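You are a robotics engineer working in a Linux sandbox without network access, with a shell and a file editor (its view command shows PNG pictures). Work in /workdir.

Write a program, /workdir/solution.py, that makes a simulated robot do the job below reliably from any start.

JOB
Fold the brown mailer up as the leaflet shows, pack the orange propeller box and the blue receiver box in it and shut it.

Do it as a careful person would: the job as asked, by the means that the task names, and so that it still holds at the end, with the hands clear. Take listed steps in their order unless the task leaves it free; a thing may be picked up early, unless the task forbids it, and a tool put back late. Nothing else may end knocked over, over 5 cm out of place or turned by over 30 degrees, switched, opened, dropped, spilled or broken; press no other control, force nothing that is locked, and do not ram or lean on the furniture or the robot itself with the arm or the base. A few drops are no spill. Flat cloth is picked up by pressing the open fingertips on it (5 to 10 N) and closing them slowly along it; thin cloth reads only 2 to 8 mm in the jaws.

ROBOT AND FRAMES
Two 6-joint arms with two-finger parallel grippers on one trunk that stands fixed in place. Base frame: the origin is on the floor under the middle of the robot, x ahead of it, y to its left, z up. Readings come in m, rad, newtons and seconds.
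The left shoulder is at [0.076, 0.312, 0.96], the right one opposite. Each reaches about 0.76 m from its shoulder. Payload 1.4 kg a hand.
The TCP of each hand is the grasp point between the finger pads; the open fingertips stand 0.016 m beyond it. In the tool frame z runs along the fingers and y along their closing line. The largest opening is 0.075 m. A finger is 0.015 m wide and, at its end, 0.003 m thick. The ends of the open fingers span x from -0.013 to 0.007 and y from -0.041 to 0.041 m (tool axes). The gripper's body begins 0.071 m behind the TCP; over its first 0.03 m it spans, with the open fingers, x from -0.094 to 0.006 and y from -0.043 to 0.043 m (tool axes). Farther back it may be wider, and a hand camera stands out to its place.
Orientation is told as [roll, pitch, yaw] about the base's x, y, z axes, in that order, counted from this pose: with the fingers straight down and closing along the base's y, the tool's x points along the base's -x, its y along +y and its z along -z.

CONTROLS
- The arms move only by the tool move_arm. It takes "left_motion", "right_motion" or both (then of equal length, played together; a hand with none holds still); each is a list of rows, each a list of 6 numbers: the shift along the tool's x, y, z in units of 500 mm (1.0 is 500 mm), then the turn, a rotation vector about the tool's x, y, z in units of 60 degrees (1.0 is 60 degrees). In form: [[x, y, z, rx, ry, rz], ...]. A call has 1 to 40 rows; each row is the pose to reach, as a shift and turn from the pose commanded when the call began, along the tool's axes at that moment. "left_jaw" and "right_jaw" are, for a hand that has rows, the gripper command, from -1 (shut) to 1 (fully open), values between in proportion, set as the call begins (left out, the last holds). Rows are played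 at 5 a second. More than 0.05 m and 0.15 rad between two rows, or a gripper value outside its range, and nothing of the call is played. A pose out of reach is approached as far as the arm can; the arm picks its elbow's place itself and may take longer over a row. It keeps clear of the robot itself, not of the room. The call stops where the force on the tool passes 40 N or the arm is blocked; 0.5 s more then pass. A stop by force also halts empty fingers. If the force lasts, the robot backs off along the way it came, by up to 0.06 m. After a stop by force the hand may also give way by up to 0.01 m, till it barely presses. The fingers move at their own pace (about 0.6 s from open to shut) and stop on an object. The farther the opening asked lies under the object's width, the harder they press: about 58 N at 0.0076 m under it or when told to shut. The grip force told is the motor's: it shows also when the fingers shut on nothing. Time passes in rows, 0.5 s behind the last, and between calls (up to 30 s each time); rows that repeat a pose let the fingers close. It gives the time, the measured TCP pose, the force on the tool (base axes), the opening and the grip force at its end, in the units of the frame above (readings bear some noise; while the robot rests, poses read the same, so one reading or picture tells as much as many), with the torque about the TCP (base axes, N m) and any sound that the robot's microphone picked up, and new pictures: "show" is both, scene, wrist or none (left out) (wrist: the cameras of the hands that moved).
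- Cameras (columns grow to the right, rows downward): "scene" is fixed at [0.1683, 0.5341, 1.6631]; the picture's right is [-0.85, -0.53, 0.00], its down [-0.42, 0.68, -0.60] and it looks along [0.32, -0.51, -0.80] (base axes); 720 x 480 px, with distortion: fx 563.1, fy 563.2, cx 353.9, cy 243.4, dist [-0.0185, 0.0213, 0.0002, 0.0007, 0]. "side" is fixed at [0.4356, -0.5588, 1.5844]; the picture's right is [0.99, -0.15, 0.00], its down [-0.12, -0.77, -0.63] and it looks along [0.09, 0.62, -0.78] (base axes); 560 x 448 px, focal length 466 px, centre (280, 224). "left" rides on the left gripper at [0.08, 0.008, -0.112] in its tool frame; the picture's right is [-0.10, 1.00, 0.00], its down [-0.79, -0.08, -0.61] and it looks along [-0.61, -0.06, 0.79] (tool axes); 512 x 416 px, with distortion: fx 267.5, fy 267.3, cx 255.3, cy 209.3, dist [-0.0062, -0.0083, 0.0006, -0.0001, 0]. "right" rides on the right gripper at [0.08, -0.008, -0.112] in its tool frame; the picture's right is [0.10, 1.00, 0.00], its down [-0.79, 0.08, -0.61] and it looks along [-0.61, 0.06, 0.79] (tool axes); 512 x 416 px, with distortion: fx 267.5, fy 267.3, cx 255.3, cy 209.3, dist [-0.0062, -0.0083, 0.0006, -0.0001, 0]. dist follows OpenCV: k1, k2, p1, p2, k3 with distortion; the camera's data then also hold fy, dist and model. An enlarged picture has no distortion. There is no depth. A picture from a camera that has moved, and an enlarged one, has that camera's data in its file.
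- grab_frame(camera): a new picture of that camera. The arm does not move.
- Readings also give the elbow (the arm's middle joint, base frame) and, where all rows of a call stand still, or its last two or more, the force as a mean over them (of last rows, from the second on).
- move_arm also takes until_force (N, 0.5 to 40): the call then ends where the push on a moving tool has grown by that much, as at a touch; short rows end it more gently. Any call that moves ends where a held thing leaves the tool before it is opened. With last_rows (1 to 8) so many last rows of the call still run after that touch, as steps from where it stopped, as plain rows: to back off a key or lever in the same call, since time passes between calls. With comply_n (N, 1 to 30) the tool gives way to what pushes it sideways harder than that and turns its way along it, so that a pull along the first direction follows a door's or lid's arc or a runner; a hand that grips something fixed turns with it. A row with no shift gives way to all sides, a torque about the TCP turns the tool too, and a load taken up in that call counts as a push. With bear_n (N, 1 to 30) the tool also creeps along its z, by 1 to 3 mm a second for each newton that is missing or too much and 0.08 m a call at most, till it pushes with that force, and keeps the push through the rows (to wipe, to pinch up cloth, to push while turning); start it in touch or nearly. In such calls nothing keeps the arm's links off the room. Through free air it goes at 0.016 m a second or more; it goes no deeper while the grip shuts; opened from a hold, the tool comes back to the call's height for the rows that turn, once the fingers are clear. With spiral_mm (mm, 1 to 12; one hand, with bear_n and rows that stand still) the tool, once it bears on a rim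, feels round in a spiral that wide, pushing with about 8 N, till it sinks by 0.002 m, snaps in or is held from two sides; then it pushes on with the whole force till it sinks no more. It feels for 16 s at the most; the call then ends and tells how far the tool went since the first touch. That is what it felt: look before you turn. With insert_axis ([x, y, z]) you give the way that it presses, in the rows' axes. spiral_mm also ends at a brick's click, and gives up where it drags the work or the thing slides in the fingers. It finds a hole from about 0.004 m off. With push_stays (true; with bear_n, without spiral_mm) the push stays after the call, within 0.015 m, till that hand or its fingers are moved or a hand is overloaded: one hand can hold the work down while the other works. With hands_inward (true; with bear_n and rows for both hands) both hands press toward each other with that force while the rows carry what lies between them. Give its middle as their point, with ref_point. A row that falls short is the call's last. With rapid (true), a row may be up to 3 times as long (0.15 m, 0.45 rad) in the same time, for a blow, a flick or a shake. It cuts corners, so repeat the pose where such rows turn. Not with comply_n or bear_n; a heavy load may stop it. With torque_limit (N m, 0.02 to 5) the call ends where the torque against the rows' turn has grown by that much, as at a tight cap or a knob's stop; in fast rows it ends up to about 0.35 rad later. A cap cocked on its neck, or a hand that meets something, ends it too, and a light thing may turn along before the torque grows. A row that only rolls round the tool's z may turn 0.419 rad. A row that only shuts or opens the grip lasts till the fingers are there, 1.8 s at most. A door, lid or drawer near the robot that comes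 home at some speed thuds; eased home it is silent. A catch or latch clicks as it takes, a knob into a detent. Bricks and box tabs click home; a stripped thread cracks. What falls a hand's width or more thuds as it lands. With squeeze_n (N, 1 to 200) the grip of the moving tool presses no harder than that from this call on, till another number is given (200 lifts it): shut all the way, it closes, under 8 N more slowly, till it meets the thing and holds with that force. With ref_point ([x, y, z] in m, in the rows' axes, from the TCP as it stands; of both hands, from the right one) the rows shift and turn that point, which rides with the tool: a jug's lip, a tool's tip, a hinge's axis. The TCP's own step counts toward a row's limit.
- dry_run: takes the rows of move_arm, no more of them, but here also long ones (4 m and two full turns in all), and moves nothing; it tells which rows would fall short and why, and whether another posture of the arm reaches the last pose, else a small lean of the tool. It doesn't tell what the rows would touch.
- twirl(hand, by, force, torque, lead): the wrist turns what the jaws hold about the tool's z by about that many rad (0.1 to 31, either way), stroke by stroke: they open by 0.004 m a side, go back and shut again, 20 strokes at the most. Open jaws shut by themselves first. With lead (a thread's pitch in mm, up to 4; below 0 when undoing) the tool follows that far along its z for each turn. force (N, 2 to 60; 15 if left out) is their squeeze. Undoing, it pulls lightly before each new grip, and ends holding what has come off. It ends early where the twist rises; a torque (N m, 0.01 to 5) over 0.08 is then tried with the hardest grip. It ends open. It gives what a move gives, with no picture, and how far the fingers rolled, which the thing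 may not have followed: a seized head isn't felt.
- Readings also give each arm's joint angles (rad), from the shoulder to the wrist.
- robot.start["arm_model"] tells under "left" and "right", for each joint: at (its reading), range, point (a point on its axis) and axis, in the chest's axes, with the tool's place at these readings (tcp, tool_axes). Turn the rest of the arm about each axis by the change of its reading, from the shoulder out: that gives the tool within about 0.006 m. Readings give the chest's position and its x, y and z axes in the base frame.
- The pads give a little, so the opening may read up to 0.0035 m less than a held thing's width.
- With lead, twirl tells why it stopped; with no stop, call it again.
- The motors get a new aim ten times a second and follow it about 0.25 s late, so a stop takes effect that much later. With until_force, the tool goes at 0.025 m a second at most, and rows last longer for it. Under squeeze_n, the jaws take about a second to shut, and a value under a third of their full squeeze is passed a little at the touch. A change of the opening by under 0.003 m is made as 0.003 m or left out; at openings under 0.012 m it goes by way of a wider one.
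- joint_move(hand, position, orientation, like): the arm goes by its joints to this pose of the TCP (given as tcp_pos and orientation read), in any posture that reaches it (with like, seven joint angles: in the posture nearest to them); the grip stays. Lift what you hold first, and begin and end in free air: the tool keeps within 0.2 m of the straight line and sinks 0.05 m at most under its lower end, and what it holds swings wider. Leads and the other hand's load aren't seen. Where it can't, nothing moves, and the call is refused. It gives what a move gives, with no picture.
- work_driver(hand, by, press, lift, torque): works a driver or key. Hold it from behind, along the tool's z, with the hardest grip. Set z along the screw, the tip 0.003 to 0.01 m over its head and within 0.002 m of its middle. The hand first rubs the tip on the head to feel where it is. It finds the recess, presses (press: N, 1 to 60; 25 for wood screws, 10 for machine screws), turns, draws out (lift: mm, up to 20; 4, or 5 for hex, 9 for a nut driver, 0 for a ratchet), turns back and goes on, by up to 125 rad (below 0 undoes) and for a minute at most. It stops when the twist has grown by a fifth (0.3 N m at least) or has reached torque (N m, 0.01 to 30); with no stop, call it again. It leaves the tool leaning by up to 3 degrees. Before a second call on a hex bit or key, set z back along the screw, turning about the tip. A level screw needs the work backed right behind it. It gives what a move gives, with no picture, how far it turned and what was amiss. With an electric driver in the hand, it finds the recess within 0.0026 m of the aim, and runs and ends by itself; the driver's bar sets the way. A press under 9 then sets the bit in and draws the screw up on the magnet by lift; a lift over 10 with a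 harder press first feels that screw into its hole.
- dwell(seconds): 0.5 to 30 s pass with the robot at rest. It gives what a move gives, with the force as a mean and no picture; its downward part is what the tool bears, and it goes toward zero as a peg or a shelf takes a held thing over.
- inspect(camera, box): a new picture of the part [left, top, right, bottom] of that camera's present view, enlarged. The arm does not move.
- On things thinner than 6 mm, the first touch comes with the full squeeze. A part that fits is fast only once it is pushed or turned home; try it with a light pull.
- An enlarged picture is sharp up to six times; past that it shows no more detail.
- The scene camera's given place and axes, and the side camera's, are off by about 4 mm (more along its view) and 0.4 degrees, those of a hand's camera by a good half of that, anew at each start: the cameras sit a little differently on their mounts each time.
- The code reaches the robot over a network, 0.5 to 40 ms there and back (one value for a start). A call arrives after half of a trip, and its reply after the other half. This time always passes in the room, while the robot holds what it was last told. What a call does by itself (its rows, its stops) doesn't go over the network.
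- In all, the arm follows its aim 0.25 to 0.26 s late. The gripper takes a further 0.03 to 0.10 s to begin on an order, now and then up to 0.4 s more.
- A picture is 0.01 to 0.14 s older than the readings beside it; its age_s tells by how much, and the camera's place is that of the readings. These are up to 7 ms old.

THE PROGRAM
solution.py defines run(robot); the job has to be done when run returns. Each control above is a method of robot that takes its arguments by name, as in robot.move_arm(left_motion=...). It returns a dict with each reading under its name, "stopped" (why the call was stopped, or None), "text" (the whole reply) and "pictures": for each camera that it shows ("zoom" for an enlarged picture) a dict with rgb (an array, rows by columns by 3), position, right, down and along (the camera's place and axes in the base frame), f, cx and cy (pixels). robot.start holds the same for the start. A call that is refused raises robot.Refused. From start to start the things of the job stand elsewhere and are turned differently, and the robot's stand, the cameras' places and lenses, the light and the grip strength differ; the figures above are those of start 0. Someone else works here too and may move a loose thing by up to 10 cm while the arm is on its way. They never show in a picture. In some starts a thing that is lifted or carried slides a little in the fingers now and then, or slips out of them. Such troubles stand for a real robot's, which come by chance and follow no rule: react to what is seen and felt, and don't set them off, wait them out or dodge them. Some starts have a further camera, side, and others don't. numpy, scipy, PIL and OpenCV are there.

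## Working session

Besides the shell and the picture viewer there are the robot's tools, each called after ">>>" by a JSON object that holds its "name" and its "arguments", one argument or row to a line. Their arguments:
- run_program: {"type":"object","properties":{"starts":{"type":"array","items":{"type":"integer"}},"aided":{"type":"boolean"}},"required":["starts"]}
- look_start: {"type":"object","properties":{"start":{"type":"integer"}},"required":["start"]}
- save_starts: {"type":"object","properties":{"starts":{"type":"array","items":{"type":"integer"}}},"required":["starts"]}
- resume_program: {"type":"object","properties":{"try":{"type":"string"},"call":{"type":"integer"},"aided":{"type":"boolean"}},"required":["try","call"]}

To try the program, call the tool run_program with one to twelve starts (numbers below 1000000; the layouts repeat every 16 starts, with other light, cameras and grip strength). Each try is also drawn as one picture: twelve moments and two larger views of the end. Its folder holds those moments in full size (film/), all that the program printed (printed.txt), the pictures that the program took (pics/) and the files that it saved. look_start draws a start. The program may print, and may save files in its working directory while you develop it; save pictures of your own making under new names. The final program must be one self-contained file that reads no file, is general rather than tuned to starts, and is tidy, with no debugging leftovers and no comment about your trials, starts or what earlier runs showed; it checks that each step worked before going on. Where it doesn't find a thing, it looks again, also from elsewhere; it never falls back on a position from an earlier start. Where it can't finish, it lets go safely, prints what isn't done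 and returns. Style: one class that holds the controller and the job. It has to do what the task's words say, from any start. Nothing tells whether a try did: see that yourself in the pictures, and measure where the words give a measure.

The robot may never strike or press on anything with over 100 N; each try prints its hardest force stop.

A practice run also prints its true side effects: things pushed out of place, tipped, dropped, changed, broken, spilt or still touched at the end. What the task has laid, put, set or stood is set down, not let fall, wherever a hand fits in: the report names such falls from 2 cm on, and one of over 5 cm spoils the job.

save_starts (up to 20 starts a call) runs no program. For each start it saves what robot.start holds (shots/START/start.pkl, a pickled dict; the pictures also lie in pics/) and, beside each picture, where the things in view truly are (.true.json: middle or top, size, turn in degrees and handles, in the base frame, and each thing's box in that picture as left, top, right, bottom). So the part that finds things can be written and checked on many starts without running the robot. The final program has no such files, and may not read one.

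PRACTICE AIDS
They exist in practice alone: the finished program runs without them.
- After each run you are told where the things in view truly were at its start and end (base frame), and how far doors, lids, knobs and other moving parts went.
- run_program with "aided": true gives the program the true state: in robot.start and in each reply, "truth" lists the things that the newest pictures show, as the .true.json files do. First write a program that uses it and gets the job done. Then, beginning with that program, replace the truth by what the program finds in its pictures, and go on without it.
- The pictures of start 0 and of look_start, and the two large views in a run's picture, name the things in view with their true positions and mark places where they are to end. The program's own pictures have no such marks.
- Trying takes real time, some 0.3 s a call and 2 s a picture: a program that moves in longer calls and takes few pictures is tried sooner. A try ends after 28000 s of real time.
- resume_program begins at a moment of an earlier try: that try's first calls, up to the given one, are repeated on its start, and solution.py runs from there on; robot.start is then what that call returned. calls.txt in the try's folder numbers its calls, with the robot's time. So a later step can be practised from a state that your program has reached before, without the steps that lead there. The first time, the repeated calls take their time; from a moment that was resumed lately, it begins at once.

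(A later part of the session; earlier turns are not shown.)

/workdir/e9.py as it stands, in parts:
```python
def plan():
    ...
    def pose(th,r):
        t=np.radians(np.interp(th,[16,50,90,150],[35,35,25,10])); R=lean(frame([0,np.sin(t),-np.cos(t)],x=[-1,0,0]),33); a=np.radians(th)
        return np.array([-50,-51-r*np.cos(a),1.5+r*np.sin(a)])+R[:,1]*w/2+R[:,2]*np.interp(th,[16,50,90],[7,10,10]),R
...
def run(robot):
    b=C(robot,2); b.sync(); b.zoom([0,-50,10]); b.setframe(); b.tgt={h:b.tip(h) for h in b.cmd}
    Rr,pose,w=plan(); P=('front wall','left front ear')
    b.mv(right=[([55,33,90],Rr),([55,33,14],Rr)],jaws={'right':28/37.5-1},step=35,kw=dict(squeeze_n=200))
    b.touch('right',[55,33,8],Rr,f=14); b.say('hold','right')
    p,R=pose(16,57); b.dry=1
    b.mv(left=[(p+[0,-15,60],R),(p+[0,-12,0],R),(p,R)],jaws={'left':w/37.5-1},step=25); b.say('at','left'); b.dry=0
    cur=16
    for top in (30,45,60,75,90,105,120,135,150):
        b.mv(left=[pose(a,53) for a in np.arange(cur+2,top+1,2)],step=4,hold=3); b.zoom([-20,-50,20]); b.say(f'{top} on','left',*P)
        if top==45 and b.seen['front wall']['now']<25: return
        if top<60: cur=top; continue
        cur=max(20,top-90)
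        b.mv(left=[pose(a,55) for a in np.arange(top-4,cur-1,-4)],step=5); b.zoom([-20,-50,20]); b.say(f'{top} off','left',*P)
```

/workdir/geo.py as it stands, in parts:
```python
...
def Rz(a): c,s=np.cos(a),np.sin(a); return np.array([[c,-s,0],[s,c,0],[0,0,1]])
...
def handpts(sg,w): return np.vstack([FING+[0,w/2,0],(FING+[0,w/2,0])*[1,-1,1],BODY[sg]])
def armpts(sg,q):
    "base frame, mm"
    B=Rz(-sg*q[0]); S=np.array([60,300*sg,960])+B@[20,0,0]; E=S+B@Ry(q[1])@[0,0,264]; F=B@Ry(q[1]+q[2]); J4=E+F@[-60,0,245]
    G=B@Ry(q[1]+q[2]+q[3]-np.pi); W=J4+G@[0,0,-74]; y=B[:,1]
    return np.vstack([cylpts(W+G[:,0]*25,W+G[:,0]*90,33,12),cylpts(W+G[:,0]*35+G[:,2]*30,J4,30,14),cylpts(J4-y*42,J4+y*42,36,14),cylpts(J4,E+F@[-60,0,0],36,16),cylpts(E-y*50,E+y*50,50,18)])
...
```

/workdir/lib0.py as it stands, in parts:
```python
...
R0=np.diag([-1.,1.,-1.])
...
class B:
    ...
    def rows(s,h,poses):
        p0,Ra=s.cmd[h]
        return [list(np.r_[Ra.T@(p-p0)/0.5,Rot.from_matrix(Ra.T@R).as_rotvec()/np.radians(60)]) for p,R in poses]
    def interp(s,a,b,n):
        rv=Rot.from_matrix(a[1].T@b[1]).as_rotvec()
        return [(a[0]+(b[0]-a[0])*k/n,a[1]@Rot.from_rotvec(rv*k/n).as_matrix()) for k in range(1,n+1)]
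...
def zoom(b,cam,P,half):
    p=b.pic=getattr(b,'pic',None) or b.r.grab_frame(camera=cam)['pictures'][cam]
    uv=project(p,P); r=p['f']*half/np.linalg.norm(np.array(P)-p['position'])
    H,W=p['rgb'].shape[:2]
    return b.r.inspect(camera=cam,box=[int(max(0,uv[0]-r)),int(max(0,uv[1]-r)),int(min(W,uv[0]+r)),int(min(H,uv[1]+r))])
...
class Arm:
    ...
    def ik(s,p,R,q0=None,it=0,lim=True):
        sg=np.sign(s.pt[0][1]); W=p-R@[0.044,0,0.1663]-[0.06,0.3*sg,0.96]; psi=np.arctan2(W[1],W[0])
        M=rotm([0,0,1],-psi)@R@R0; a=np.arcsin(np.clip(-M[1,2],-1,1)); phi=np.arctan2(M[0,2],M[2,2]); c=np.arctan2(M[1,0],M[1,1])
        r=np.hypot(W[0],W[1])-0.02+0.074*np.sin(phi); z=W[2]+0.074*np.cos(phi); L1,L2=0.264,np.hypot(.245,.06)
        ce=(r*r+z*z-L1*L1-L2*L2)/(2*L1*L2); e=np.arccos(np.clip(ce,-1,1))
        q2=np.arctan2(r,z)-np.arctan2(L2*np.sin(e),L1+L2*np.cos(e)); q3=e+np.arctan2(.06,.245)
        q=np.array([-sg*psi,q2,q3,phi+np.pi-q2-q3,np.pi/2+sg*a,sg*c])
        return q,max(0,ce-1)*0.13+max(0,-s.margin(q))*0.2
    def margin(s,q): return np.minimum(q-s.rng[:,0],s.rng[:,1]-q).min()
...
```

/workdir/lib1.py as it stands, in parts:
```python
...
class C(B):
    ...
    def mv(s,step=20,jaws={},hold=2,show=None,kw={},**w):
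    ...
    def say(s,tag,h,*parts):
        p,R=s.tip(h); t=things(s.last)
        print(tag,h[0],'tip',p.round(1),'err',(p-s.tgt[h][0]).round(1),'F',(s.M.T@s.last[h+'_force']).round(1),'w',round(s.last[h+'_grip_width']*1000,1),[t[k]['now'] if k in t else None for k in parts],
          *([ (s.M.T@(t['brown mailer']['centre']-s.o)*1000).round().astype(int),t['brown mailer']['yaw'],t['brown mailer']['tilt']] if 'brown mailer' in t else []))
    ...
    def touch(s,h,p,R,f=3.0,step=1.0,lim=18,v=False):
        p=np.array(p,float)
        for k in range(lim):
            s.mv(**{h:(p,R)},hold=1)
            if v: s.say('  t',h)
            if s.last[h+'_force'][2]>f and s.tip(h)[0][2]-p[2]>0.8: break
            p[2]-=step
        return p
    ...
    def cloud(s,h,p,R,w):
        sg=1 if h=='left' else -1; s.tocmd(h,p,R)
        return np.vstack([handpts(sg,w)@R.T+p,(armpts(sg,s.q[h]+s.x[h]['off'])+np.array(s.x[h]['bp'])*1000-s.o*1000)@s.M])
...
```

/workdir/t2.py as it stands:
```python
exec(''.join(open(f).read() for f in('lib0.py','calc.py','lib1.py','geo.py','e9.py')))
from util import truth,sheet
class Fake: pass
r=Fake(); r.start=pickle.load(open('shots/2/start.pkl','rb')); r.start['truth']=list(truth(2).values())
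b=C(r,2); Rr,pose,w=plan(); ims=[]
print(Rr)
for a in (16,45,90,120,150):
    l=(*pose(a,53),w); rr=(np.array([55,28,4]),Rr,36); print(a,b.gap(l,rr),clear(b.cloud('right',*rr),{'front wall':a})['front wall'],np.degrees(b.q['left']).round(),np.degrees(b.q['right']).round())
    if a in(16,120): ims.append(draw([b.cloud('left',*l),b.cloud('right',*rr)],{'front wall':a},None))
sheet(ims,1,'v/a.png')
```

>>> {"name": "resume_program", "arguments": {
  "try": "021_start2",
  "call": 62,
  "aided": true
}}

```text
start 2: the program ran to its end; ended at 128 s after 22 calls; force stops 0; side effects: spares mailer is still touched; picture: runs/023_start2/film.png
truly, at the start (base frame, m): brown mailer middle [0.392, -0.06, 0.741], turned -84.0 degrees; orange propeller box middle [0.579, 0.179, 0.748], turned 143.0 degrees; brown mailer inside top [0.396, -0.06, 0.742], turned -84.0 degrees; blue receiver box middle [0.53, -0.328, 0.748], turned -76.0 degrees; arm middle [0.406, 0.555, 0.763], turned -140.0 degrees; gold thumb nut middle [0.459, 0.546, 0.768], turned -90.0 degrees; top deck middle [0.459, 0.6, 0.766], turned -90.0 degrees; carbon bottom plate middle [0.459, 0.6, 0.754], turned -90.0 degrees; scrap tray middle [0.469, 0.345, 0.755], turned -90.0 degrees; arm middle [0.512, 0.555, 0.763], turned -40.0 degrees; arm middle [0.406, 0.645, 0.763], turned 140.0 degrees; gold thumb nut middle [0.459, 0.654, 0.768], turned -90.0 degrees; quadcopter motor middle [0.334, -0.57, 0.754], turned 30.0 degrees; quadcopter motor middle [0.334, -0.635, 0.754], turned -50.0 degrees; yellow flight battery middle [0.409, -0.565, 0.75], turned -78.0 degrees; arm middle [0.512, 0.645, 0.763], turned 40.0 degrees
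truly, at the end (base frame, m): brown mailer middle [0.389, -0.06, 0.741], turned -84.0 degrees; orange propeller box middle [0.579, 0.179, 0.748], turned 143.0 degrees; brown mailer inside top [0.393, -0.06, 0.742], turned -84.0 degrees; blue receiver box middle [0.53, -0.328, 0.748], turned -76.0 degrees; brown mailer right outer wall middle [0.4, -0.174, 0.741], turned to 0.2 degrees (shut 90.0, open 0.0); brown mailer right back ear middle [0.477, -0.158, 0.741], turned to 0.1 degrees (shut 90.0, open 0.0); brown mailer back wall middle [0.468, -0.052, 0.741], turned to 0.0 degrees (shut 90.0, open 0.0); brown mailer right wall top middle [0.403, -0.205, 0.741], turned to -0.0 degrees (shut 90.0, open 0.0); brown mailer front wall middle [0.311, -0.068, 0.749], turned to 16.2 degrees (shut 90.0, open 0.0); brown mailer left front ear middle [0.302, 0.037, 0.749], turned to 0.0 degrees (shut 90.0, open 0.0); brown mailer right front ear middle [0.323, -0.173, 0.749], turned to 0.0 degrees (shut 90.0, open 0.0); brown mailer right inner wall middle [0.406, -0.235, 0.741], turned to -0.0 degrees (shut 90.0, open 0.0); brown mailer right lid wing middle [0.557, -0.143, 0.741], turned to 0.1 degrees (shut 90.0, open 0.0); brown mailer lid middle [0.546, -0.045, 0.741], turned to 0.1 degrees (shut 90.0, open 0.0); brown mailer left outer wall middle [0.378, 0.054, 0.741], turned to 0.3 degrees (shut 90.0, open 0.0); brown mailer left wall top middle [0.375, 0.084, 0.741], turned to -0.0 degrees (shut 90.0, open 0.0)
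truly, parts that move: brown mailer front wall turns from 90 (shut) to 0 (open) degrees: 16.2 at the start, 16.2 to 16.2 on the way, 16.2 at the end; brown mailer right front ear turns from 90 (shut) to 0 (open) degrees: 0 at the start, 0 to 0 on the way, 0 at the end; brown mailer right outer wall turns from 90 (shut) to 0 (open) degrees: 0.2 at the start, 0.2 to 0.2 on the way, 0.2 at the end; brown mailer left front ear turns from 90 (shut) to 0 (open) degrees: 0 at the start, 0 to 0 on the way, 0 at the end; brown mailer right wall top turns from 90 (shut) to 0 (open) degrees: -0 at the start, -0 to -0 on the way, -0 at the end; brown mailer back wall turns from 90 (shut) to 0 (open) degrees: -0.2 at the start, -0.2 to 0 on the way, 0 at the end; brown mailer left outer wall turns from 90 (shut) to 0 (open) degrees: 0.4 at the start, 0.3 to 0.4 on the way, 0.3 at the end; brown mailer right back ear turns from 90 (shut) to 0 (open) degrees: 0.1 at the start, 0.1 to 0.1 on the way, 0.1 at the end
hold r tip [52.8 31.9  5.5] err [-2.2 -1.1  7.5] F [ 3.9 -2.9 14.5] w 28.5 [] [0 0 1] -84.0 0
DRY {'text': "left hand would fall short: row 23, 24, 25, 26, 27, 28 (row 23: the arm would meet the robot's body; short by 0.008 m and 0.0 rad; another posture of the arm reaches the last pose)"}
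TXT time_s: 122.5
left_tcp_pos: [0.2624, -0.0354, 0.8364]
left_orientation: [0.778, -0.457, -1.882]
left_force: [0.1, 0.1, 0.8]
left_moment: [0.01, 0.05, -0.01]
left_grip_width: 0.03
left_finger_force: 0.1
left_joint angles: [1.251, 0.29, 0.0, 2.435, -0.391, 1.963, -0.607]
left_elbow: [0.09, 0.209, 1.21 ... 0.2399, -0.244, 1.1629]
left joints allow a turn about the tool's z of: [0.175, -0.524]
chest position: [-0.0001, 0.0001, 0.9599]
chest axes: [[1.0, 0.0, 0.0002], [0.0, 1.0, 0.0], [-0.0002, 0.0, 1.0]]
at l tip [ -47.1 -105.    70.9] err [ -0.9 -14.9  49.9] F [-0.1  0.1  0.8] w 30.0 [] [-1  0  1] -84.0 0
30 on l tip [-46.5 -95.4  80.5] err [ -1.  -14.8  49.6] F [ 1.1 -0.4 -0.6] w 30.0 [16.2, 0.0] [-1  0  1] -84.0 0
45 on l tip [-45.2 -86.6  89.7] err [ -0.4 -14.4  49.3] F [ 0.2  0.2 -1.2] w 30.0 [16.2, 0.0] [-1  0  1] -84.0 0
```

```bash
cd /workdir; cat > e10.py <<'E'
def run(robot):
    b=B(robot); A={h:Arm(robot.start['arm_model'][h]) for h in b.cmd}; rng=np.random.default_rng(0); log=[]
    def ori(h,tmax):
        sg=1 if h=='left' else -1
        az=rng.uniform(-np.pi,np.pi); t=np.radians(rng.uniform(0,tmax))
        return Rot.from_rotvec([np.cos(az)*t,np.sin(az)*t,0]).as_matrix()@Rz(rng.uniform(-np.pi,np.pi))@R0
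    ok=lambda h,P:all(A[h].ik(*x)[1]==0 and A[h].margin(A[h].ik(*x)[0])>.05 for x in P)
    def path(h,P): return b.interp(b.cmd[h],(P[0][0]+[0,0,.08],P[0][1]),5)+P
    n=0
    while n<120:
        h='left'; R=ori(h,65); y=rng.uniform(-.15,.4); z=rng.uniform(.76,.95)
        P=[(np.array([.40-.008*k,y,z]),R) for k in range(33)]
        if not ok(h,P[:22]): continue
        P=path(h,P)
        if not ok(h,P[:5]): continue
        try: t=robot.dry_run(left_motion=b.rows(h,P))['text']
        except robot.Refused as e: t=str(e)
        log.append(({h:P},t)); n+=1
        if n<6: print(t)
    n=0
    while n<150:
        c=np.array([rng.uniform(.33,.42),rng.uniform(-.05,.05),.8]); P={}
        for h,sg in(('left',1),('right',-1)):
            R=ori(h,45); d=rng.uniform(-.04,.04,3)
            P[h]=[(c+d+[0,sg*(.19-.005*k),0],R) for k in range(35)]
        if not all(ok(h,P[h]) for h in P): continue
        P={h:path(h,P[h]) for h in P}
        if not all(ok(h,P[h][:5]) for h in P): continue
        try: t=robot.dry_run(**{h+'_motion':b.rows(h,P[h]) for h in P})['text']
        except robot.Refused as e: t=str(e)
        log.append((P,t)); n+=1
        if n<6: print(t)
    pickle.dump(log,open('log.pkl','wb'))
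E
cat lib0.py calc.py lib1.py geo.py e10.py > solution.py
```

```text
(no output)
```

>>> {"name": "run_program", "arguments": {
  "starts": [2],
  "aided": true
}}

```text
start 2: the program ran to its end; ended at 11 s after 270 calls; force stops 0; side effects: none; picture: runs/024_start2/film.png
truly, at the start (base frame, m): brown mailer middle [0.392, -0.06, 0.741], turned -84.0 degrees; orange propeller box middle [0.579, 0.179, 0.748], turned 143.0 degrees; brown mailer inside top [0.396, -0.06, 0.742], turned -84.0 degrees; blue receiver box middle [0.53, -0.328, 0.748], turned -76.0 degrees; arm middle [0.406, 0.555, 0.763], turned -140.0 degrees; gold thumb nut middle [0.459, 0.546, 0.768], turned -90.0 degrees; top deck middle [0.459, 0.6, 0.766], turned -90.0 degrees; carbon bottom plate middle [0.459, 0.6, 0.754], turned -90.0 degrees; scrap tray middle [0.469, 0.345, 0.755], turned -90.0 degrees; arm middle [0.512, 0.555, 0.763], turned -40.0 degrees; arm middle [0.406, 0.645, 0.763], turned 140.0 degrees; gold thumb nut middle [0.459, 0.654, 0.768], turned -90.0 degrees; quadcopter motor middle [0.334, -0.57, 0.754], turned 30.0 degrees; quadcopter motor middle [0.334, -0.635, 0.754], turned -50.0 degrees; yellow flight battery middle [0.409, -0.565, 0.75], turned -78.0 degrees; arm middle [0.512, 0.645, 0.763], turned 40.0 degrees
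truly, at the end (base frame, m): brown mailer middle [0.392, -0.06, 0.741], turned -84.0 degrees; orange propeller box middle [0.579, 0.179, 0.748], turned 143.0 degrees; brown mailer inside top [0.396, -0.06, 0.742], turned -84.0 degrees; blue receiver box middle [0.53, -0.328, 0.748], turned -76.0 degrees; arm middle [0.406, 0.555, 0.763], turned -140.0 degrees; gold thumb nut middle [0.459, 0.546, 0.768], turned -90.0 degrees; top deck middle [0.459, 0.6, 0.766], turned -90.0 degrees; carbon bottom plate middle [0.459, 0.6, 0.754], turned -90.0 degrees; scrap tray middle [0.469, 0.345, 0.755], turned -90.0 degrees; arm middle [0.512, 0.555, 0.763], turned -40.0 degrees; arm middle [0.406, 0.645, 0.763], turned 140.0 degrees; gold thumb nut middle [0.459, 0.654, 0.768], turned -90.0 degrees; quadcopter motor middle [0.334, -0.57, 0.754], turned 30.0 degrees; quadcopter motor middle [0.334, -0.635, 0.754], turned -50.0 degrees; yellow flight battery middle [0.409, -0.565, 0.75], turned -78.0 degrees; arm middle [0.512, 0.645, 0.763], turned 40.0 degrees
left hand would fall short: row 16, 17, 18, 19, 20, 21, 22, 23, 24, 25, 26, 27, 28, 29, 30, 31, 32, 33, 34, 35, 36, 37, 38 (row 16: the arm would meet the robot's body; short by 0.004 m and 0.0 rad; no clear posture reaches the last pose from here)
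left hand would fall short: row 32, 33, 34, 35, 36, 37, 38 (row 32: the arm would meet the robot's body; short by 0.009 m and 0.0 rad; no clear posture reaches the last pose from here; it does with the tool turned by [-0.14, 0.489, -0.07] rad about the base axes)
left hand would fall short: row 22, 23, 24, 25, 26, 27, 28, 29, 30, 31, 32, 33, 34, 35, 36, 37, 38 (row 22: the arm would meet the robot's body; short by 0.009 m and 0.0 rad; no clear posture reaches the last pose from here)
left hand would fall short: row 27, 28, 29, 30, 31, 32, 33, 34, 35, 36, 37, 38 (row 27: the arm would meet the robot's body; short by 0.007 m and 0.0 rad; no clear posture reaches the last pose from here)
left hand would fall short: row 20, 21, 22, 23, 24, 25, 26, 27, 28, 29, 30, 31, 32, 33, 34, 35, 36, 37, 38 (row 20: the arm would meet the robot's body; short by 0.006 m and 0.0 rad; no clear posture reaches the last pose from here)
every row is in reach
right hand would fall short: row 35 (row 35: the arm would meet the other arm; short by 0.005 m and 0.0 rad; another posture of the arm reaches the last pose)
every row is in reach
every row is in reach
every row is in reach
```

```bash
cd /workdir; cat > t3.py <<'E'
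exec(''.join(open(f).read() for f in('lib0.py','calc.py','lib1.py','geo.py')))
import re
from scipy.optimize import least_squares
s=pickle.load(open('shots/2/start.pkl','rb')); A={h:Arm(s['arm_model'][h]) for h in('left','right')}
log=pickle.load(open('runs/024_start2/log.pkl','rb'))
def cl(h,p,R):
    sg=1 if h=='left' else -1
    return np.vstack([(handpts(sg,75)+[0,0,16])@R.T+p*1000,armpts(sg,A[h].ik(p,R)[0])])
C1=[];G=[];Gn=[];nH=len(handpts(1,75))
for P,t in log:
    m=re.search(r'\(row (\d+): ([^;]*); short by ([\d.]+)',t)
    if len(P)==1:
        if m and 'body' in m[2] and int(m[1])>6:
            p,R=P['left'][int(m[1])-1]; C1.append(cl('left',p+[float(m[3]),0,0],R))
    else:
        if m and 'other' in m[2] and int(m[1])>6:
            k=int(m[1])-1; a,b=cl('left',*P['left'][k]),cl('right',*P['right'][k]); d,j=cKDTree(a).query(b); i=d.argmin(); G.append((round(d[i]),'H' if j[i]<nH else 'A','H' if i<nH else 'A'))
        elif not m: Gn.append(round(cKDTree(cl('left',*P['left'][-1])).query(cl('right',*P['right'][-1]))[0].min()))
print(len(C1),sorted(G)); print(sorted(Gn))
def dist(P,x):
    e=np.stack([P[:,0]-x[0],P[:,2]-x[1],x[3]-P[:,2]],1); return np.linalg.norm(np.maximum(e,0),axis=1)+np.minimum(e.max(1),0)-x[2]
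r=least_squares(lambda x:[dist(c,x).min() for c in C1],[130,890,20,830],loss='soft_l1',f_scale=3); print(r.x,np.sort(r.fun).round())
E
python3 t3.py
```

```text
102 [(1, 'H', 'H'), (1, 'H', 'H'), (1, 'H', 'H'), (1, 'H', 'H'), (1, 'H', 'H'), (1, 'H', 'H'), (1, 'H', 'H'), (1, 'H', 'H'), (1, 'H', 'H'), (1, 'H', 'H'), (1, 'H', 'H'), (1, 'H', 'H'), (1, 'H', 'H'), (2, 'A', 'A'), (2, 'A', 'H'), (2, 'H', 'A'), (2, 'H', 'H'), (2, 'H', 'H'), (2, 'H', 'H'), (2, 'H', 'H'), (2, 'H', 'H'), (3, 'A', 'A'), (3, 'A', 'A'), (3, 'A', 'A'), (3, 'A', 'H'), (3, 'A', 'H'), (3, 'H', 'H'), (3, 'H', 'H'), (4, 'A', 'A'), (4, 'A', 'A'), (4, 'A', 'H'), (4, 'H', 'A'), (5, 'A', 'A'), (6, 'A', 'A'), (7, 'A', 'A'), (12, 'H', 'A'), (13, 'A', 'H'), (15, 'A', 'H')]
[0, 0, 0, 0, 0, 0, 0, 0, 0, 0, 1, 1, 1, 1, 1, 1, 1, 1, 1, 1, 1, 1, 1, 1, 1, 1, 1, 1, 1, 1, 1, 1, 1, 1, 1, 1, 1, 1, 1, 1, 1, 1, 1, 1, 1, 1, 1, 1, 1, 1, 1, 1, 1, 1, 1, 1, 1, 1, 1, 1, 1, 1, 1, 1, 1, 1, 1, 1, 1, 1, 1, 1, 1, 1, 1, 1, 1, 1, 1, 1, 1, 1, 1, 1, 1, 1, 2, 2, 2, 2, 2, 2, 2, 2, 2, 2, 2, 2, 2, 2, 3, 3, 3, 3, 3, 3, 4, 8, 10, 14, 34, 42]
[   261.5062 -22377.3449  32928.0278  24189.9185] [-0. -0. -0. -0. -0. -0. -0. -0. -0. -0. -0. -0. -0. -0. -0. -0. -0. -0. -0. -0. -0. -0. -0. -0. -0. -0. -0. -0. -0. -0. -0. -0. -0. -0. -0. -0. -0. -0. -0. -0. -0. -0. -0. -0. -0. -0. -0. -0. -0.
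 -0. -0. -0. -0. -0. -0. -0. -0. -0. -0. -0. -0. -0. -0. -0. -0. -0. -0. -0. -0. -0. -0. -0. -0. -0. -0. -0. -0. -0. -0. -0. -0. -0. -0. -0. -0. -0. -0. -0. -0. -0.  0.  0.  0.  0.  0.  0.  0.  0.
  0.  0.  0.  0.]
```

```bash
cd /workdir; cat >> t3.py <<'E'
for x0 in ([130,890],[160,900]):
  for rad in (0,15,30):
    f=lambda x:[dist(c,[x[0],x[1],rad,0]).min() for c in C1]
    r=least_squares(f,x0,loss='soft_l1',f_scale=3); print(rad,r.x,np.percentile(r.fun,[0,5,25,50,75,95,100]).round())
i=[dist(c,[*r.x,rad,0]).argmin() for c in C1]
for c,k,e in sorted(zip(C1,i,r.fun),key=lambda t:t[2])[::4]: print(c[k].round(),'H' if k<nH else 'A',k,round(e))
E
python3 t3.py | tail -32
```

```text
0 [163.1319 870.2284] [-17.  -9.  -3.  -0.   2.  24.  48.]
15 [149.8414 853.7242] [-15.  -8.  -3.  -0.   4.  29.  49.]
30 [136.194 843.875] [-21. -11.  -3.  -1.   5.  29.  44.]
0 [163.4917 868.1229] [-15.  -8.  -3.  -0.   3.  26.  50.]
15 [149.8397 853.7217] [-15.  -8.  -3.  -0.   4.  29.  50.]
30 [136.194 843.875] [-21. -11.  -3.  -1.   5.  29.  44.]
[ 75. -14. 853.] H 1246 -21
[154.  28. 774.] H 567 -12
[151.  69. 857.] H 1065 -10
[ 148. -121.  864.] H 963 -6
[161. 150. 740.] H 305 -5
[162. 258. 834.] H 1227 -4
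[115. 208. 871.] H 1184 -3
[164.  11. 839.] H 298 -2
[156. 159. 863.] H 323 -2
[156.  62. 864.] H 980 -2
[152. 143. 868.] H 305 -1
[165. 123. 840.] H 564 -1
[165.  88. 851.] H 564 -1
[166. 110. 835.] H 230 -1
[166.  57. 848.] H 313 0
[165. 242. 852.] H 5 0
[164. 219. 858.] H 5 1
[166. -55. 855.] H 496 2
[168. 219. 854.] H 496 3
[167. 101. 860.] H 369 5
[173. 336. 836.] H 267 6
[174.  19. 834.] H 590 8
[172. 115. 862.] H 533 10
[178. 279. 870.] H 305 19
[119. 270. 903.] H 1246 29
[135. 323. 910.] H 1246 37
```

```bash
cd /workdir; cat >> lib1.py <<'E'
def shelf(P): 
    e=np.stack([P[:,0]-165,P[:,2]-872],1); return (np.linalg.norm(np.maximum(e,0),axis=1)+np.minimum(e.max(1),0)).min()
E
sed -i 's/\[35,35,25,10\]/[24,28,20,10]/; s/p+\[0,-15,60\]/p+[0,-7,60]/; s/p+\[0,-12,0\]/p+[0,-7,0]/; s/; b.dry=1//' e9.py; cat >> t2.py <<'E'
p,R=pose(16,57); print(shelf(b.cloud('left',p+[0,-7,0],R,30)@b.M.T+b.o*1000))
E
python3 t2.py; cat lib0.py calc.py lib1.py geo.py e9.py > solution.py
```

```text
[[ 0.788   0.     -0.6157]
 [ 0.     -1.      0.    ]
 [-0.6157  0.     -0.788 ]]
16 97 55.90967198654748 [ 63.  27. 136. -26.  98. -35.] [ 18.  39. 109.  20.  52. -75.]
45 92 55.90967198654749 [ 62.  24. 135. -23. 100. -38.] [ 18.  39. 109.  20.  52. -75.]
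90 59 38.925217993865566 [ 53.  24. 126. -11.  89. -41.] [ 18.  39. 109.  20.  52. -75.]
120 45 13.862832490253838 [ 47.  28. 119.  -6.  83. -42.] [ 18.  39. 109.  20.  52. -75.]
150 33 0.5334110521131066 [ 43.  35. 113.  -2.  78. -44.] [ 18.  39. 109.  20.  52. -75.]
34.45077171932769
```

>>> {"name": "resume_program", "arguments": {
  "try": "021_start2",
  "call": 62,
  "aided": true
}}

```text
start 2: the program ran to its end; ended at 225 s after 53 calls; force stops 0; side effects: spares mailer is still touched; spares mailer front is still touched; picture: runs/025_start2/film.png
truly, at the start (base frame, m): brown mailer middle [0.392, -0.06, 0.741], turned -84.0 degrees; orange propeller box middle [0.579, 0.179, 0.748], turned 143.0 degrees; brown mailer inside top [0.396, -0.06, 0.742], turned -84.0 degrees; blue receiver box middle [0.53, -0.328, 0.748], turned -76.0 degrees; arm middle [0.406, 0.555, 0.763], turned -140.0 degrees; gold thumb nut middle [0.459, 0.546, 0.768], turned -90.0 degrees; top deck middle [0.459, 0.6, 0.766], turned -90.0 degrees; carbon bottom plate middle [0.459, 0.6, 0.754], turned -90.0 degrees; scrap tray middle [0.469, 0.345, 0.755], turned -90.0 degrees; arm middle [0.512, 0.555, 0.763], turned -40.0 degrees; arm middle [0.406, 0.645, 0.763], turned 140.0 degrees; gold thumb nut middle [0.459, 0.654, 0.768], turned -90.0 degrees; quadcopter motor middle [0.334, -0.57, 0.754], turned 30.0 degrees; quadcopter motor middle [0.334, -0.635, 0.754], turned -50.0 degrees; yellow flight battery middle [0.409, -0.565, 0.75], turned -78.0 degrees; arm middle [0.512, 0.645, 0.763], turned 40.0 degrees
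truly, at the end (base frame, m): brown mailer middle [0.396, -0.054, 0.741], turned -88.0 degrees; orange propeller box middle [0.579, 0.179, 0.748], turned 143.0 degrees; brown mailer inside top [0.4, -0.053, 0.742], turned -88.0 degrees; blue receiver box middle [0.53, -0.328, 0.748], turned -76.0 degrees; brown mailer front wall middle [0.34, -0.055, 0.769], turned to 78.8 degrees (shut 90.0, open 0.0); brown mailer right outer wall middle [0.399, -0.168, 0.741], turned to 0.0 degrees (shut 90.0, open 0.0); brown mailer right back ear middle [0.477, -0.157, 0.741], turned to 0.1 degrees (shut 90.0, open 0.0); brown mailer back wall middle [0.476, -0.051, 0.741], turned to 0.0 degrees (shut 90.0, open 0.0); brown mailer left front ear middle [0.335, 0.05, 0.767], turned to -4.7 degrees (shut 90.0, open 0.0); brown mailer right wall top middle [0.4, -0.199, 0.741], turned to -0.0 degrees (shut 90.0, open 0.0); brown mailer right front ear middle [0.341, -0.161, 0.767], turned to -4.7 degrees (shut 90.0, open 0.0); brown mailer right inner wall middle [0.401, -0.229, 0.741], turned to -0.0 degrees (shut 90.0, open 0.0); brown mailer left outer wall middle [0.393, 0.061, 0.741], turned to 0.0 degrees (shut 90.0, open 0.0); brown mailer right lid wing middle [0.558, -0.147, 0.741], turned to 0.0 degrees (shut 90.0, open 0.0); brown mailer lid middle [0.554, -0.049, 0.741], turned to -0.0 degrees (shut 90.0, open 0.0); brown mailer left wall top middle [0.392, 0.092, 0.741], turned to -0.0 degrees (shut 90.0, open 0.0)
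truly, parts that move: brown mailer front wall turns from 90 (shut) to 0 (open) degrees: 16.2 at the start, 16.2 to 146.1 on the way, 78.8 at the end; brown mailer right front ear turns from 90 (shut) to 0 (open) degrees: 0 at the start, -17.7 to 0 on the way, -4.7 at the end; brown mailer right outer wall turns from 90 (shut) to 0 (open) degrees: 0.2 at the start, 0 to 0.2 on the way, 0 at the end; brown mailer left front ear turns from 90 (shut) to 0 (open) degrees: 0 at the start, -17.7 to 0 on the way, -4.7 at the end; brown mailer right wall top turns from 90 (shut) to 0 (open) degrees: -0 at the start, -0 to -0 on the way, -0 at the end; brown mailer back wall turns from 90 (shut) to 0 (open) degrees: -0.2 at the start, -0.2 to 0.1 on the way, 0 at the end; brown mailer left outer wall turns from 90 (shut) to 0 (open) degrees: 0.4 at the start, 0 to 0.4 on the way, 0 at the end; brown mailer right back ear turns from 90 (shut) to 0 (open) degrees: 0.1 at the start, 0.1 to 0.1 on the way, 0.1 at the end
hold r tip [52.6 33.   5.6] err [-2.4 -0.   7.6] F [ 4.3 -4.7 15.5] w 28.5 [] [0 0 1] -84.0 0
at l tip [-47.4 -89.9  18.6] err [-1.2 -0.2  0.6] F [-0.7 -0.4  0.2] w 30.0 [] [-1  0  1] -84.0 0
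30 on l tip [-46.7 -83.4  26.5] err [-1.2 -3.1 -1.8] F [ 0.8  0.  -1.5] w 30.0 [23.1, 0.0] [-1  0  1] -84.0 0
45 on l tip [-46.4 -78.5  33.4] err [-1.6 -6.3 -4.8] F [-1.1 -1.7 -0.7] w 30.0 [30.6, 0.0] [-1  0  1] -84.0 0
60 on l tip [-47.7 -68.   40.6] err [-3.1 -6.9 -5.4] F [-1.2 -2.3 -0.8] w 30.0 [42.8, 0.0] [-2  1  1] -85.0 0
60 off l tip [-46.4 -86.3  21. ] err [-0.4  0.2  0. ] F [-0.7  0.2  0.5] w 30.0 [22.0, 0.0] [-2  2  1] -85.0 0
75 on l tip [-46.8 -56.8  45.8] err [-2.3 -8.3 -4.9] F [-0.5 -2.1  1.5] w 30.0 [54.9, 0.0] [-4  3  1] -86.0 0
75 off l tip [-45.7 -85.   23.5] err [0.1 0.4 0. ] F [0.4 0.7 1.6] w 30.0 [26.5, 0.0] [-4  3  1] -86.0 0
90 on l tip [-44.7 -41.1  50.2] err [-0.2 -7.1 -1.5] F [-1.8 -1.8 -0.1] w 30.0 [72.1, 0.0] [-4  4  1] -86.0 0
90 off l tip [-46.  -85.4  22.9] err [-0.1  0.3  0.3] F [ 0.2 -0.  -0.1] w 30.0 [35.5, 0.0] [-4  4  1] -86.0 0
105 on l tip [-43.9 -28.1  48.9] err [ 0.7 -6.7 -0.6] F [-1.2 -2.5  1.3] w 30.0 [86.6, 0.0] [-4  5  1] -87.0 0
105 off l tip [-46.2 -85.6  23.4] err [-0.3  0.5  1.7] F [0.  0.2 0.6] w 30.0 [36.2, 0.0] [-5  7  1] -88.0 0
120 on l tip [-43.1 -13.7  43.1] err [ 1.5 -5.9 -0.1] F [-1.9 -2.3  2.8] w 30.0 [106.1, 0.0] [-6  7  1] -88.0 0
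120 off l tip [-45.7 -79.8  31.8] err [-0.3  1.3  1. ] F [-0.1  0.3  1.2] w 30.0 [48.6, 0.0] [-6  8  1] -88.0 0
135 on l tip [-42.8  -0.2  35.9] err [ 1.8 -2.5  1.2] F [ 0.3 -1.4  2.1] w 30.0 [129.4, 0.0] [-6  8  1] -88.0 0
135 off l tip [-45.3 -71.9  42.1] err [-0.6 -0.5  0.6] F [-0.1  0.3  0.5] w 30.0 [64.8, 0.0] [-6  8  1] -88.0 0
150 on l tip [-42.2   6.6  26.3] err [ 2.3 -4.   3.1] F [-2.6 -2.3  8.4] w 30.0 [146.1, -17.7] [-6  8  1] -88.0 0
150 off l tip [-45.4 -59.7  48.1] err [-0.8 -0.1 -0.9] F [-0.5  0.7  1. ] w 30.0 [78.8, -4.7] [-6  8  1] -88.0 0
```

```bash
cd /workdir; python3 - <<'E'
s=open('e9.py').read()
i=s.index("    cur=16")
s=s[:i]+'''    cur=16
    for top in (75,105,120,130,140):
        b.mv(left=[pose(a,53) for a in np.arange(cur+2,top+1,2)],step=4,hold=3); b.zoom([-20,-50,20]); b.say(f'{top} on','left',*P)
        b.mv(left=[pose(a,55) for a in np.arange(top-4,top-41,-4)],step=5); b.zoom([-20,-50,20]); b.say(f'{top} -40','left',*P)
        p,R=pose(top-40,55); b.mv(left=(p+[0,-5,35],R),step=5); b.zoom([-20,-50,20]); b.say(f'{top} off','left',*P)
        if top==140: robot.dwell(seconds=30); b.zoom([-20,-50,20]); b.say(f'{top} 30s','left',*P)
        cur=b.seen['front wall']['now']-9; b.mv(left=[pose(cur,85),pose(cur,55)],step=8)
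'''
open('e9.py','w').write(s)
E
cat lib0.py calc.py lib1.py geo.py e9.py > solution.py
```

```text
(no output)
```

>>> {"name": "resume_program", "arguments": {
  "try": "021_start2",
  "call": 62,
  "aided": true
}}

```text
start 2: the program ran to its end; ended at 246 s after 59 calls; force stops 0; side effects: spares mailer is still touched; picture: runs/026_start2/film.png
truly, at the start (base frame, m): brown mailer middle [0.392, -0.06, 0.741], turned -84.0 degrees; orange propeller box middle [0.579, 0.179, 0.748], turned 143.0 degrees; brown mailer inside top [0.396, -0.06, 0.742], turned -84.0 degrees; blue receiver box middle [0.53, -0.328, 0.748], turned -76.0 degrees; arm middle [0.406, 0.555, 0.763], turned -140.0 degrees; gold thumb nut middle [0.459, 0.546, 0.768], turned -90.0 degrees; top deck middle [0.459, 0.6, 0.766], turned -90.0 degrees; carbon bottom plate middle [0.459, 0.6, 0.754], turned -90.0 degrees; scrap tray middle [0.469, 0.345, 0.755], turned -90.0 degrees; arm middle [0.512, 0.555, 0.763], turned -40.0 degrees; arm middle [0.406, 0.645, 0.763], turned 140.0 degrees; gold thumb nut middle [0.459, 0.654, 0.768], turned -90.0 degrees; quadcopter motor middle [0.334, -0.57, 0.754], turned 30.0 degrees; quadcopter motor middle [0.334, -0.635, 0.754], turned -50.0 degrees; yellow flight battery middle [0.409, -0.565, 0.75], turned -78.0 degrees; arm middle [0.512, 0.645, 0.763], turned 40.0 degrees
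truly, at the end (base frame, m): brown mailer middle [0.395, -0.053, 0.741], turned -88.0 degrees; orange propeller box middle [0.579, 0.179, 0.748], turned 143.0 degrees; brown mailer inside top [0.399, -0.053, 0.742], turned -88.0 degrees; blue receiver box middle [0.53, -0.328, 0.748], turned -76.0 degrees; brown mailer front wall middle [0.338, -0.056, 0.768], turned to 76.0 degrees (shut 90.0, open 0.0); brown mailer right outer wall middle [0.4, -0.168, 0.741], turned to 0.0 degrees (shut 90.0, open 0.0); brown mailer right back ear middle [0.478, -0.155, 0.741], turned to 0.1 degrees (shut 90.0, open 0.0); brown mailer back wall middle [0.475, -0.05, 0.741], turned to 0.0 degrees (shut 90.0, open 0.0); brown mailer left front ear middle [0.333, 0.05, 0.767], turned to -1.1 degrees (shut 90.0, open 0.0); brown mailer right wall top middle [0.401, -0.198, 0.741], turned to -0.0 degrees (shut 90.0, open 0.0); brown mailer right front ear middle [0.342, -0.161, 0.767], turned to -1.1 degrees (shut 90.0, open 0.0); brown mailer right inner wall middle [0.403, -0.229, 0.741], turned to -0.0 degrees (shut 90.0, open 0.0); brown mailer left outer wall middle [0.39, 0.061, 0.741], turned to 0.0 degrees (shut 90.0, open 0.0); brown mailer right lid wing middle [0.558, -0.145, 0.741], turned to 0.0 degrees (shut 90.0, open 0.0); brown mailer lid middle [0.553, -0.047, 0.741], turned to -0.0 degrees (shut 90.0, open 0.0); brown mailer left wall top middle [0.389, 0.092, 0.741], turned to -0.0 degrees (shut 90.0, open 0.0)
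truly, parts that move: brown mailer front wall turns from 90 (shut) to 0 (open) degrees: 16.2 at the start, 16.2 to 137.8 on the way, 76 at the end; brown mailer right front ear turns from 90 (shut) to 0 (open) degrees: 0 at the start, -1.1 to 0 on the way, -1.1 at the end; brown mailer right outer wall turns from 90 (shut) to 0 (open) degrees: 0.2 at the start, 0 to 0.2 on the way, 0 at the end; brown mailer left front ear turns from 90 (shut) to 0 (open) degrees: 0 at the start, -1.1 to 0 on the way, -1.1 at the end; brown mailer right wall top turns from 90 (shut) to 0 (open) degrees: -0 at the start, -0 to -0 on the way, -0 at the end; brown mailer back wall turns from 90 (shut) to 0 (open) degrees: -0.2 at the start, -0.2 to 0.1 on the way, 0 at the end; brown mailer left outer wall turns from 90 (shut) to 0 (open) degrees: 0.4 at the start, 0 to 0.4 on the way, 0 at the end; brown mailer right back ear turns from 90 (shut) to 0 (open) degrees: 0.1 at the start, 0.1 to 0.1 on the way, 0.1 at the end
hold r tip [53.  32.1  5.3] err [-2.  -0.9  8.3] F [ 4.8 -3.6 14.6] w 28.5 [] [0 0 1] -84.0 0
at l tip [-46.1 -90.2  17.9] err [ 0.1 -0.5 -0. ] F [ 0.2 -0.7  1. ] w 30.0 [] [-1  0  1] -84.0 0
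75 on l tip [-46.6 -55.8  46.4] err [-2.  -7.2 -4.2] F [-2.  -2.5  0.2] w 30.0 [56.8, 0.0] [-3  2  1] -86.0 0
75 -40 l tip [-45.5 -79.5  33.5] err [-0.2 -0.1  0.3] F [-0.7  0.1 -0.2] w 30.0 [29.5, 0.0] [-3  2  1] -86.0 0
75 off l tip [-46.1 -83.7  66.2] err [-0.8  0.6 -2. ] F [-0.1 -0.4 -0.8] w 30.0 [26.9, 0.0] [-3  2  1] -86.0 0
105 on l tip [-45.3 -27.5  46.8] err [-0.8 -7.9 -2.1] F [-0.  -2.1  2.4] w 30.0 [88.2, 0.0] [-5  5  1] -87.0 0
105 -40 l tip [-46.  -58.8  48.9] err [-1.5 -1.7 -1.2] F [-0.  -0.1 -0.7] w 30.0 [53.3, 0.0] [-5  7  1] -88.0 0
105 off l tip [-44.7 -62.   84.1] err [-0.1  0.1 -1. ] F [ 0.5  0.  -1. ] w 30.0 [44.3, 0.0] [-5  7  1] -88.0 0
120 on l tip [-43.1 -13.1  43.7] err [ 1.5 -4.7  0.1] F [-1.5 -3.   1.7] w 30.0 [108.6, 0.0] [-5  7  1] -88.0 0
120 -40 l tip [-46.  -44.9  51.2] err [-1.4 -1.4 -2.3] F [0.9 0.2 0.1] w 30.0 [67.7, 0.0] [-5  7  1] -88.0 0
120 off l tip [-44.7 -48.5  87.8] err [-0.2 -0.  -0.7] F [-0.4  0.1 -1.2] w 30.0 [56.0, 0.0] [-5  7  1] -88.0 0
130 on l tip [-42.3  -4.3  38.7] err [ 2.2 -3.2  0.6] F [-0.2 -1.7  1.1] w 30.0 [123.9, 0.0] [-6  7  1] -88.0 0
130 -40 l tip [-45.6 -35.5  51.8] err [-1.  -1.4 -2. ] F [ 0.6  0.6 -1.1] w 30.0 [79.1, 0.0] [-6  7  1] -88.0 0
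130 off l tip [-45.3 -39.5  88. ] err [-0.7 -0.5 -0.8] F [-1.5  0.1 -1.1] w 30.0 [66.6, 0.0] [-6  7  1] -88.0 0
140 on l tip [-42.9   3.3  32.5] err [ 1.7 -2.4  1.8] F [-0.5 -2.9  2.1] w 30.0 [137.8, -1.0] [-6  7  1] -88.0 0
140 -40 l tip [-45.7 -26.   51.1] err [-1.2 -1.4 -1.3] F [ 1.5  0.2 -1.2] w 30.0 [91.0, -1.1] [-6  7  1] -88.0 0
140 off l tip [-44.  -28.7  87. ] err [ 0.6  0.9 -0.4] F [ 0.1  0.5 -0.3] w 30.0 [76.0, -1.1] [-6  7  1] -88.0 0
140 30s l tip [-44.  -28.7  87. ] err [ 0.6  0.9 -0.4] F [ 0.1  0.5 -0.3] w 30.0 [76.0, -1.1] [-7  7  1] -88.0 0
```

```bash
cd /workdir; python3 - <<'E'
s=open('e9.py').read()
i=s.index("    cur=16")
s=s[:i]+'''    cur=16
    for top,T in ((120,0),(120,0),(120,60),(120,0),(152,0),(165,0)):
        if top==152:
            b.mv(right=[([55,33,20],Rr),([50,46,20],Rr),([50,46,8],Rr)],jaws={'right':-1},step=10); b.touch('right',[50,46,2],Rr,f=14)
        b.mv(left=[pose(a,53) for a in np.arange(cur+2,top+1,2)],step=8,hold=1)
        for k in range(T//30): robot.dwell(seconds=30)
        b.zoom([-20,-50,20]); b.say(f'{top} on {T}','left',*P)
        b.mv(left=[pose(a,55) for a in np.arange(top-4,top-49,-4)],step=8)
        p,R=pose(top-48,55); b.mv(left=(p+[0,-5,35],R),step=5); b.zoom([-20,-50,20]); b.say(f'{top} off','left',*P)
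        cur=b.seen['front wall']['now']-9; b.mv(left=[pose(cur,85),pose(cur,55)],step=8)
'''
open('e9.py','w').write(s)
E
cat lib0.py calc.py lib1.py geo.py e9.py > solution.py
```

```text
(no output)
```

>>> {"name": "resume_program", "arguments": {
  "try": "021_start2",
  "call": 62,
  "aided": true
}}

```text
start 2: the program ran to its end; ended at 301 s after 66 calls; force stops 0; side effects: spares mailer is still touched; picture: runs/027_start2/film.png
truly, at the start (base frame, m): brown mailer middle [0.392, -0.06, 0.741], turned -84.0 degrees; orange propeller box middle [0.579, 0.179, 0.748], turned 143.0 degrees; brown mailer inside top [0.396, -0.06, 0.742], turned -84.0 degrees; blue receiver box middle [0.53, -0.328, 0.748], turned -76.0 degrees; arm middle [0.406, 0.555, 0.763], turned -140.0 degrees; gold thumb nut middle [0.459, 0.546, 0.768], turned -90.0 degrees; top deck middle [0.459, 0.6, 0.766], turned -90.0 degrees; carbon bottom plate middle [0.459, 0.6, 0.754], turned -90.0 degrees; scrap tray middle [0.469, 0.345, 0.755], turned -90.0 degrees; arm middle [0.512, 0.555, 0.763], turned -40.0 degrees; arm middle [0.406, 0.645, 0.763], turned 140.0 degrees; gold thumb nut middle [0.459, 0.654, 0.768], turned -90.0 degrees; quadcopter motor middle [0.334, -0.57, 0.754], turned 30.0 degrees; quadcopter motor middle [0.334, -0.635, 0.754], turned -50.0 degrees; yellow flight battery middle [0.409, -0.565, 0.75], turned -78.0 degrees; arm middle [0.512, 0.645, 0.763], turned 40.0 degrees
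truly, at the end (base frame, m): brown mailer middle [0.394, -0.053, 0.741], turned -86.0 degrees; orange propeller box middle [0.579, 0.179, 0.748], turned 143.0 degrees; brown mailer inside top [0.398, -0.053, 0.742], turned -86.0 degrees; blue receiver box middle [0.53, -0.328, 0.748], turned -76.0 degrees; brown mailer front wall middle [0.345, -0.056, 0.769], turned to 92.3 degrees (shut 90.0, open 0.0); brown mailer right back ear middle [0.479, -0.153, 0.741], turned to 0.1 degrees (shut 90.0, open 0.0); brown mailer back wall middle [0.474, -0.048, 0.741], turned to 0.0 degrees (shut 90.0, open 0.0); brown mailer left front ear middle [0.325, 0.044, 0.768], turned to -37.2 degrees (shut 90.0, open 0.0); brown mailer right outer wall middle [0.402, -0.167, 0.741], turned to 0.1 degrees (shut 90.0, open 0.0); brown mailer right wall top middle [0.404, -0.198, 0.741], turned to -0.0 degrees (shut 90.0, open 0.0); brown mailer left outer wall middle [0.387, 0.061, 0.741], turned to 0.0 degrees (shut 90.0, open 0.0); brown mailer right front ear middle [0.338, -0.158, 0.768], turned to -37.2 degrees (shut 90.0, open 0.0); brown mailer right lid wing middle [0.559, -0.141, 0.741], turned to 0.0 degrees (shut 90.0, open 0.0); brown mailer right inner wall middle [0.406, -0.228, 0.741], turned to -0.0 degrees (shut 90.0, open 0.0); brown mailer lid middle [0.552, -0.043, 0.741], turned to -0.0 degrees (shut 90.0, open 0.0); brown mailer left wall top middle [0.385, 0.092, 0.741], turned to -0.0 degrees (shut 90.0, open 0.0)
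truly, parts that move: brown mailer front wall turns from 90 (shut) to 0 (open) degrees: 16.2 at the start, 16.2 to 164.3 on the way, 92.3 at the end; brown mailer right front ear turns from 90 (shut) to 0 (open) degrees: 0 at the start, -75.7 to 0 on the way, -37.2 at the end; brown mailer right outer wall turns from 90 (shut) to 0 (open) degrees: 0.2 at the start, 0.1 to 0.2 on the way, 0.1 at the end; brown mailer left front ear turns from 90 (shut) to 0 (open) degrees: 0 at the start, -75.7 to 0 on the way, -37.2 at the end; brown mailer right wall top turns from 90 (shut) to 0 (open) degrees: -0 at the start, -0 to -0 on the way, -0 at the end; brown mailer back wall turns from 90 (shut) to 0 (open) degrees: -0.2 at the start, -0.2 to 0.1 on the way, 0 at the end; brown mailer left outer wall turns from 90 (shut) to 0 (open) degrees: 0.4 at the start, 0 to 0.4 on the way, 0 at the end; brown mailer right back ear turns from 90 (shut) to 0 (open) degrees: 0.1 at the start, 0.1 to 0.1 on the way, 0.1 at the end
hold r tip [53.3 31.5  4.6] err [-1.7 -1.5  7.6] F [ 5.3 -4.  15.8] w 28.1 [] [0 0 1] -84.0 0
at l tip [-46.5 -90.3  18.2] err [-0.3 -0.6  0.2] F [ 0.2 -0.7  1. ] w 30.0 [] [-1  0  1] -84.0 0
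120 on 0 l tip [-43.6 -13.9  42.7] err [ 0.9 -6.  -0.5] F [-0.9 -3.8  1.2] w 30.0 [113.2, 0.0] [-4  3  1] -86.0 0
120 off l tip [-44.5 -56.2  85.9] err [ 0.  -0.3 -1.3] F [ 0.5 -0.1 -0.1] w 30.0 [57.0, 0.0] [-4  4  1] -86.0 0
120 on 0 l tip [-42.9 -12.1  44.7] err [ 1.7 -4.3  1.5] F [-0.6 -1.5  2. ] w 30.0 [114.2, 0.0] [-4  4  1] -86.0 0
120 off l tip [-44.9 -55.5  86.4] err [-0.3  0.4 -0.7] F [-0.1  0.1 -1. ] w 30.0 [60.9, 0.0] [-5  5  1] -86.0 0
120 on 60 l tip [-43.1 -11.7  44.1] err [ 1.5 -3.8  0.8] F [-0.4 -1.7  2.1] w 30.0 [115.3, 0.0] [-5  6  1] -86.0 0
120 off l tip [-44.6 -55.8  86.1] err [-0.1  0.1 -1. ] F [-0.7  0.4 -0.7] w 30.0 [67.8, 0.0] [-5  6  1] -86.0 0
120 on 0 l tip [-43.4  -9.8  43.4] err [ 1.2 -2.6  0.6] F [-1.8 -1.4  1.8] w 30.0 [116.2, 0.0] [-5  6  1] -86.0 0
120 off l tip [-45.1 -56.7  85.8] err [-0.5 -0.8 -1.3] F [-0.7  0.2 -0.5] w 30.0 [68.0, 0.0] [-6  6  1] -86.0 0
152 on 0 l tip [-43.2   7.1  25.7] err [ 1.4 -4.5  4.2] F [-4.  -1.9  8.9] w 30.0 [149.1, -25.1] [-6  6  1] -86.0 0
152 off l tip [-44.6 -25.4  86.4] err [-0.   0.5 -0.1] F [-0.6  0.3 -0.9] w 30.0 [82.1, -9.7] [-6  6  1] -86.0 0
165 on 0 l tip [-43.3  10.3  14.8] err [ 1.2 -6.1  5.3] F [-7.3 -6.  19.5] w 30.0 [164.3, -75.7] [-7  6  1] -86.0 0
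165 off l tip [-44.6 -14.1  81. ] err [-0.   0.3 -0.4] F [-0.6 -0.2 -0.1] w 30.0 [92.3, -37.2] [-7  6  1] -86.0 0
```

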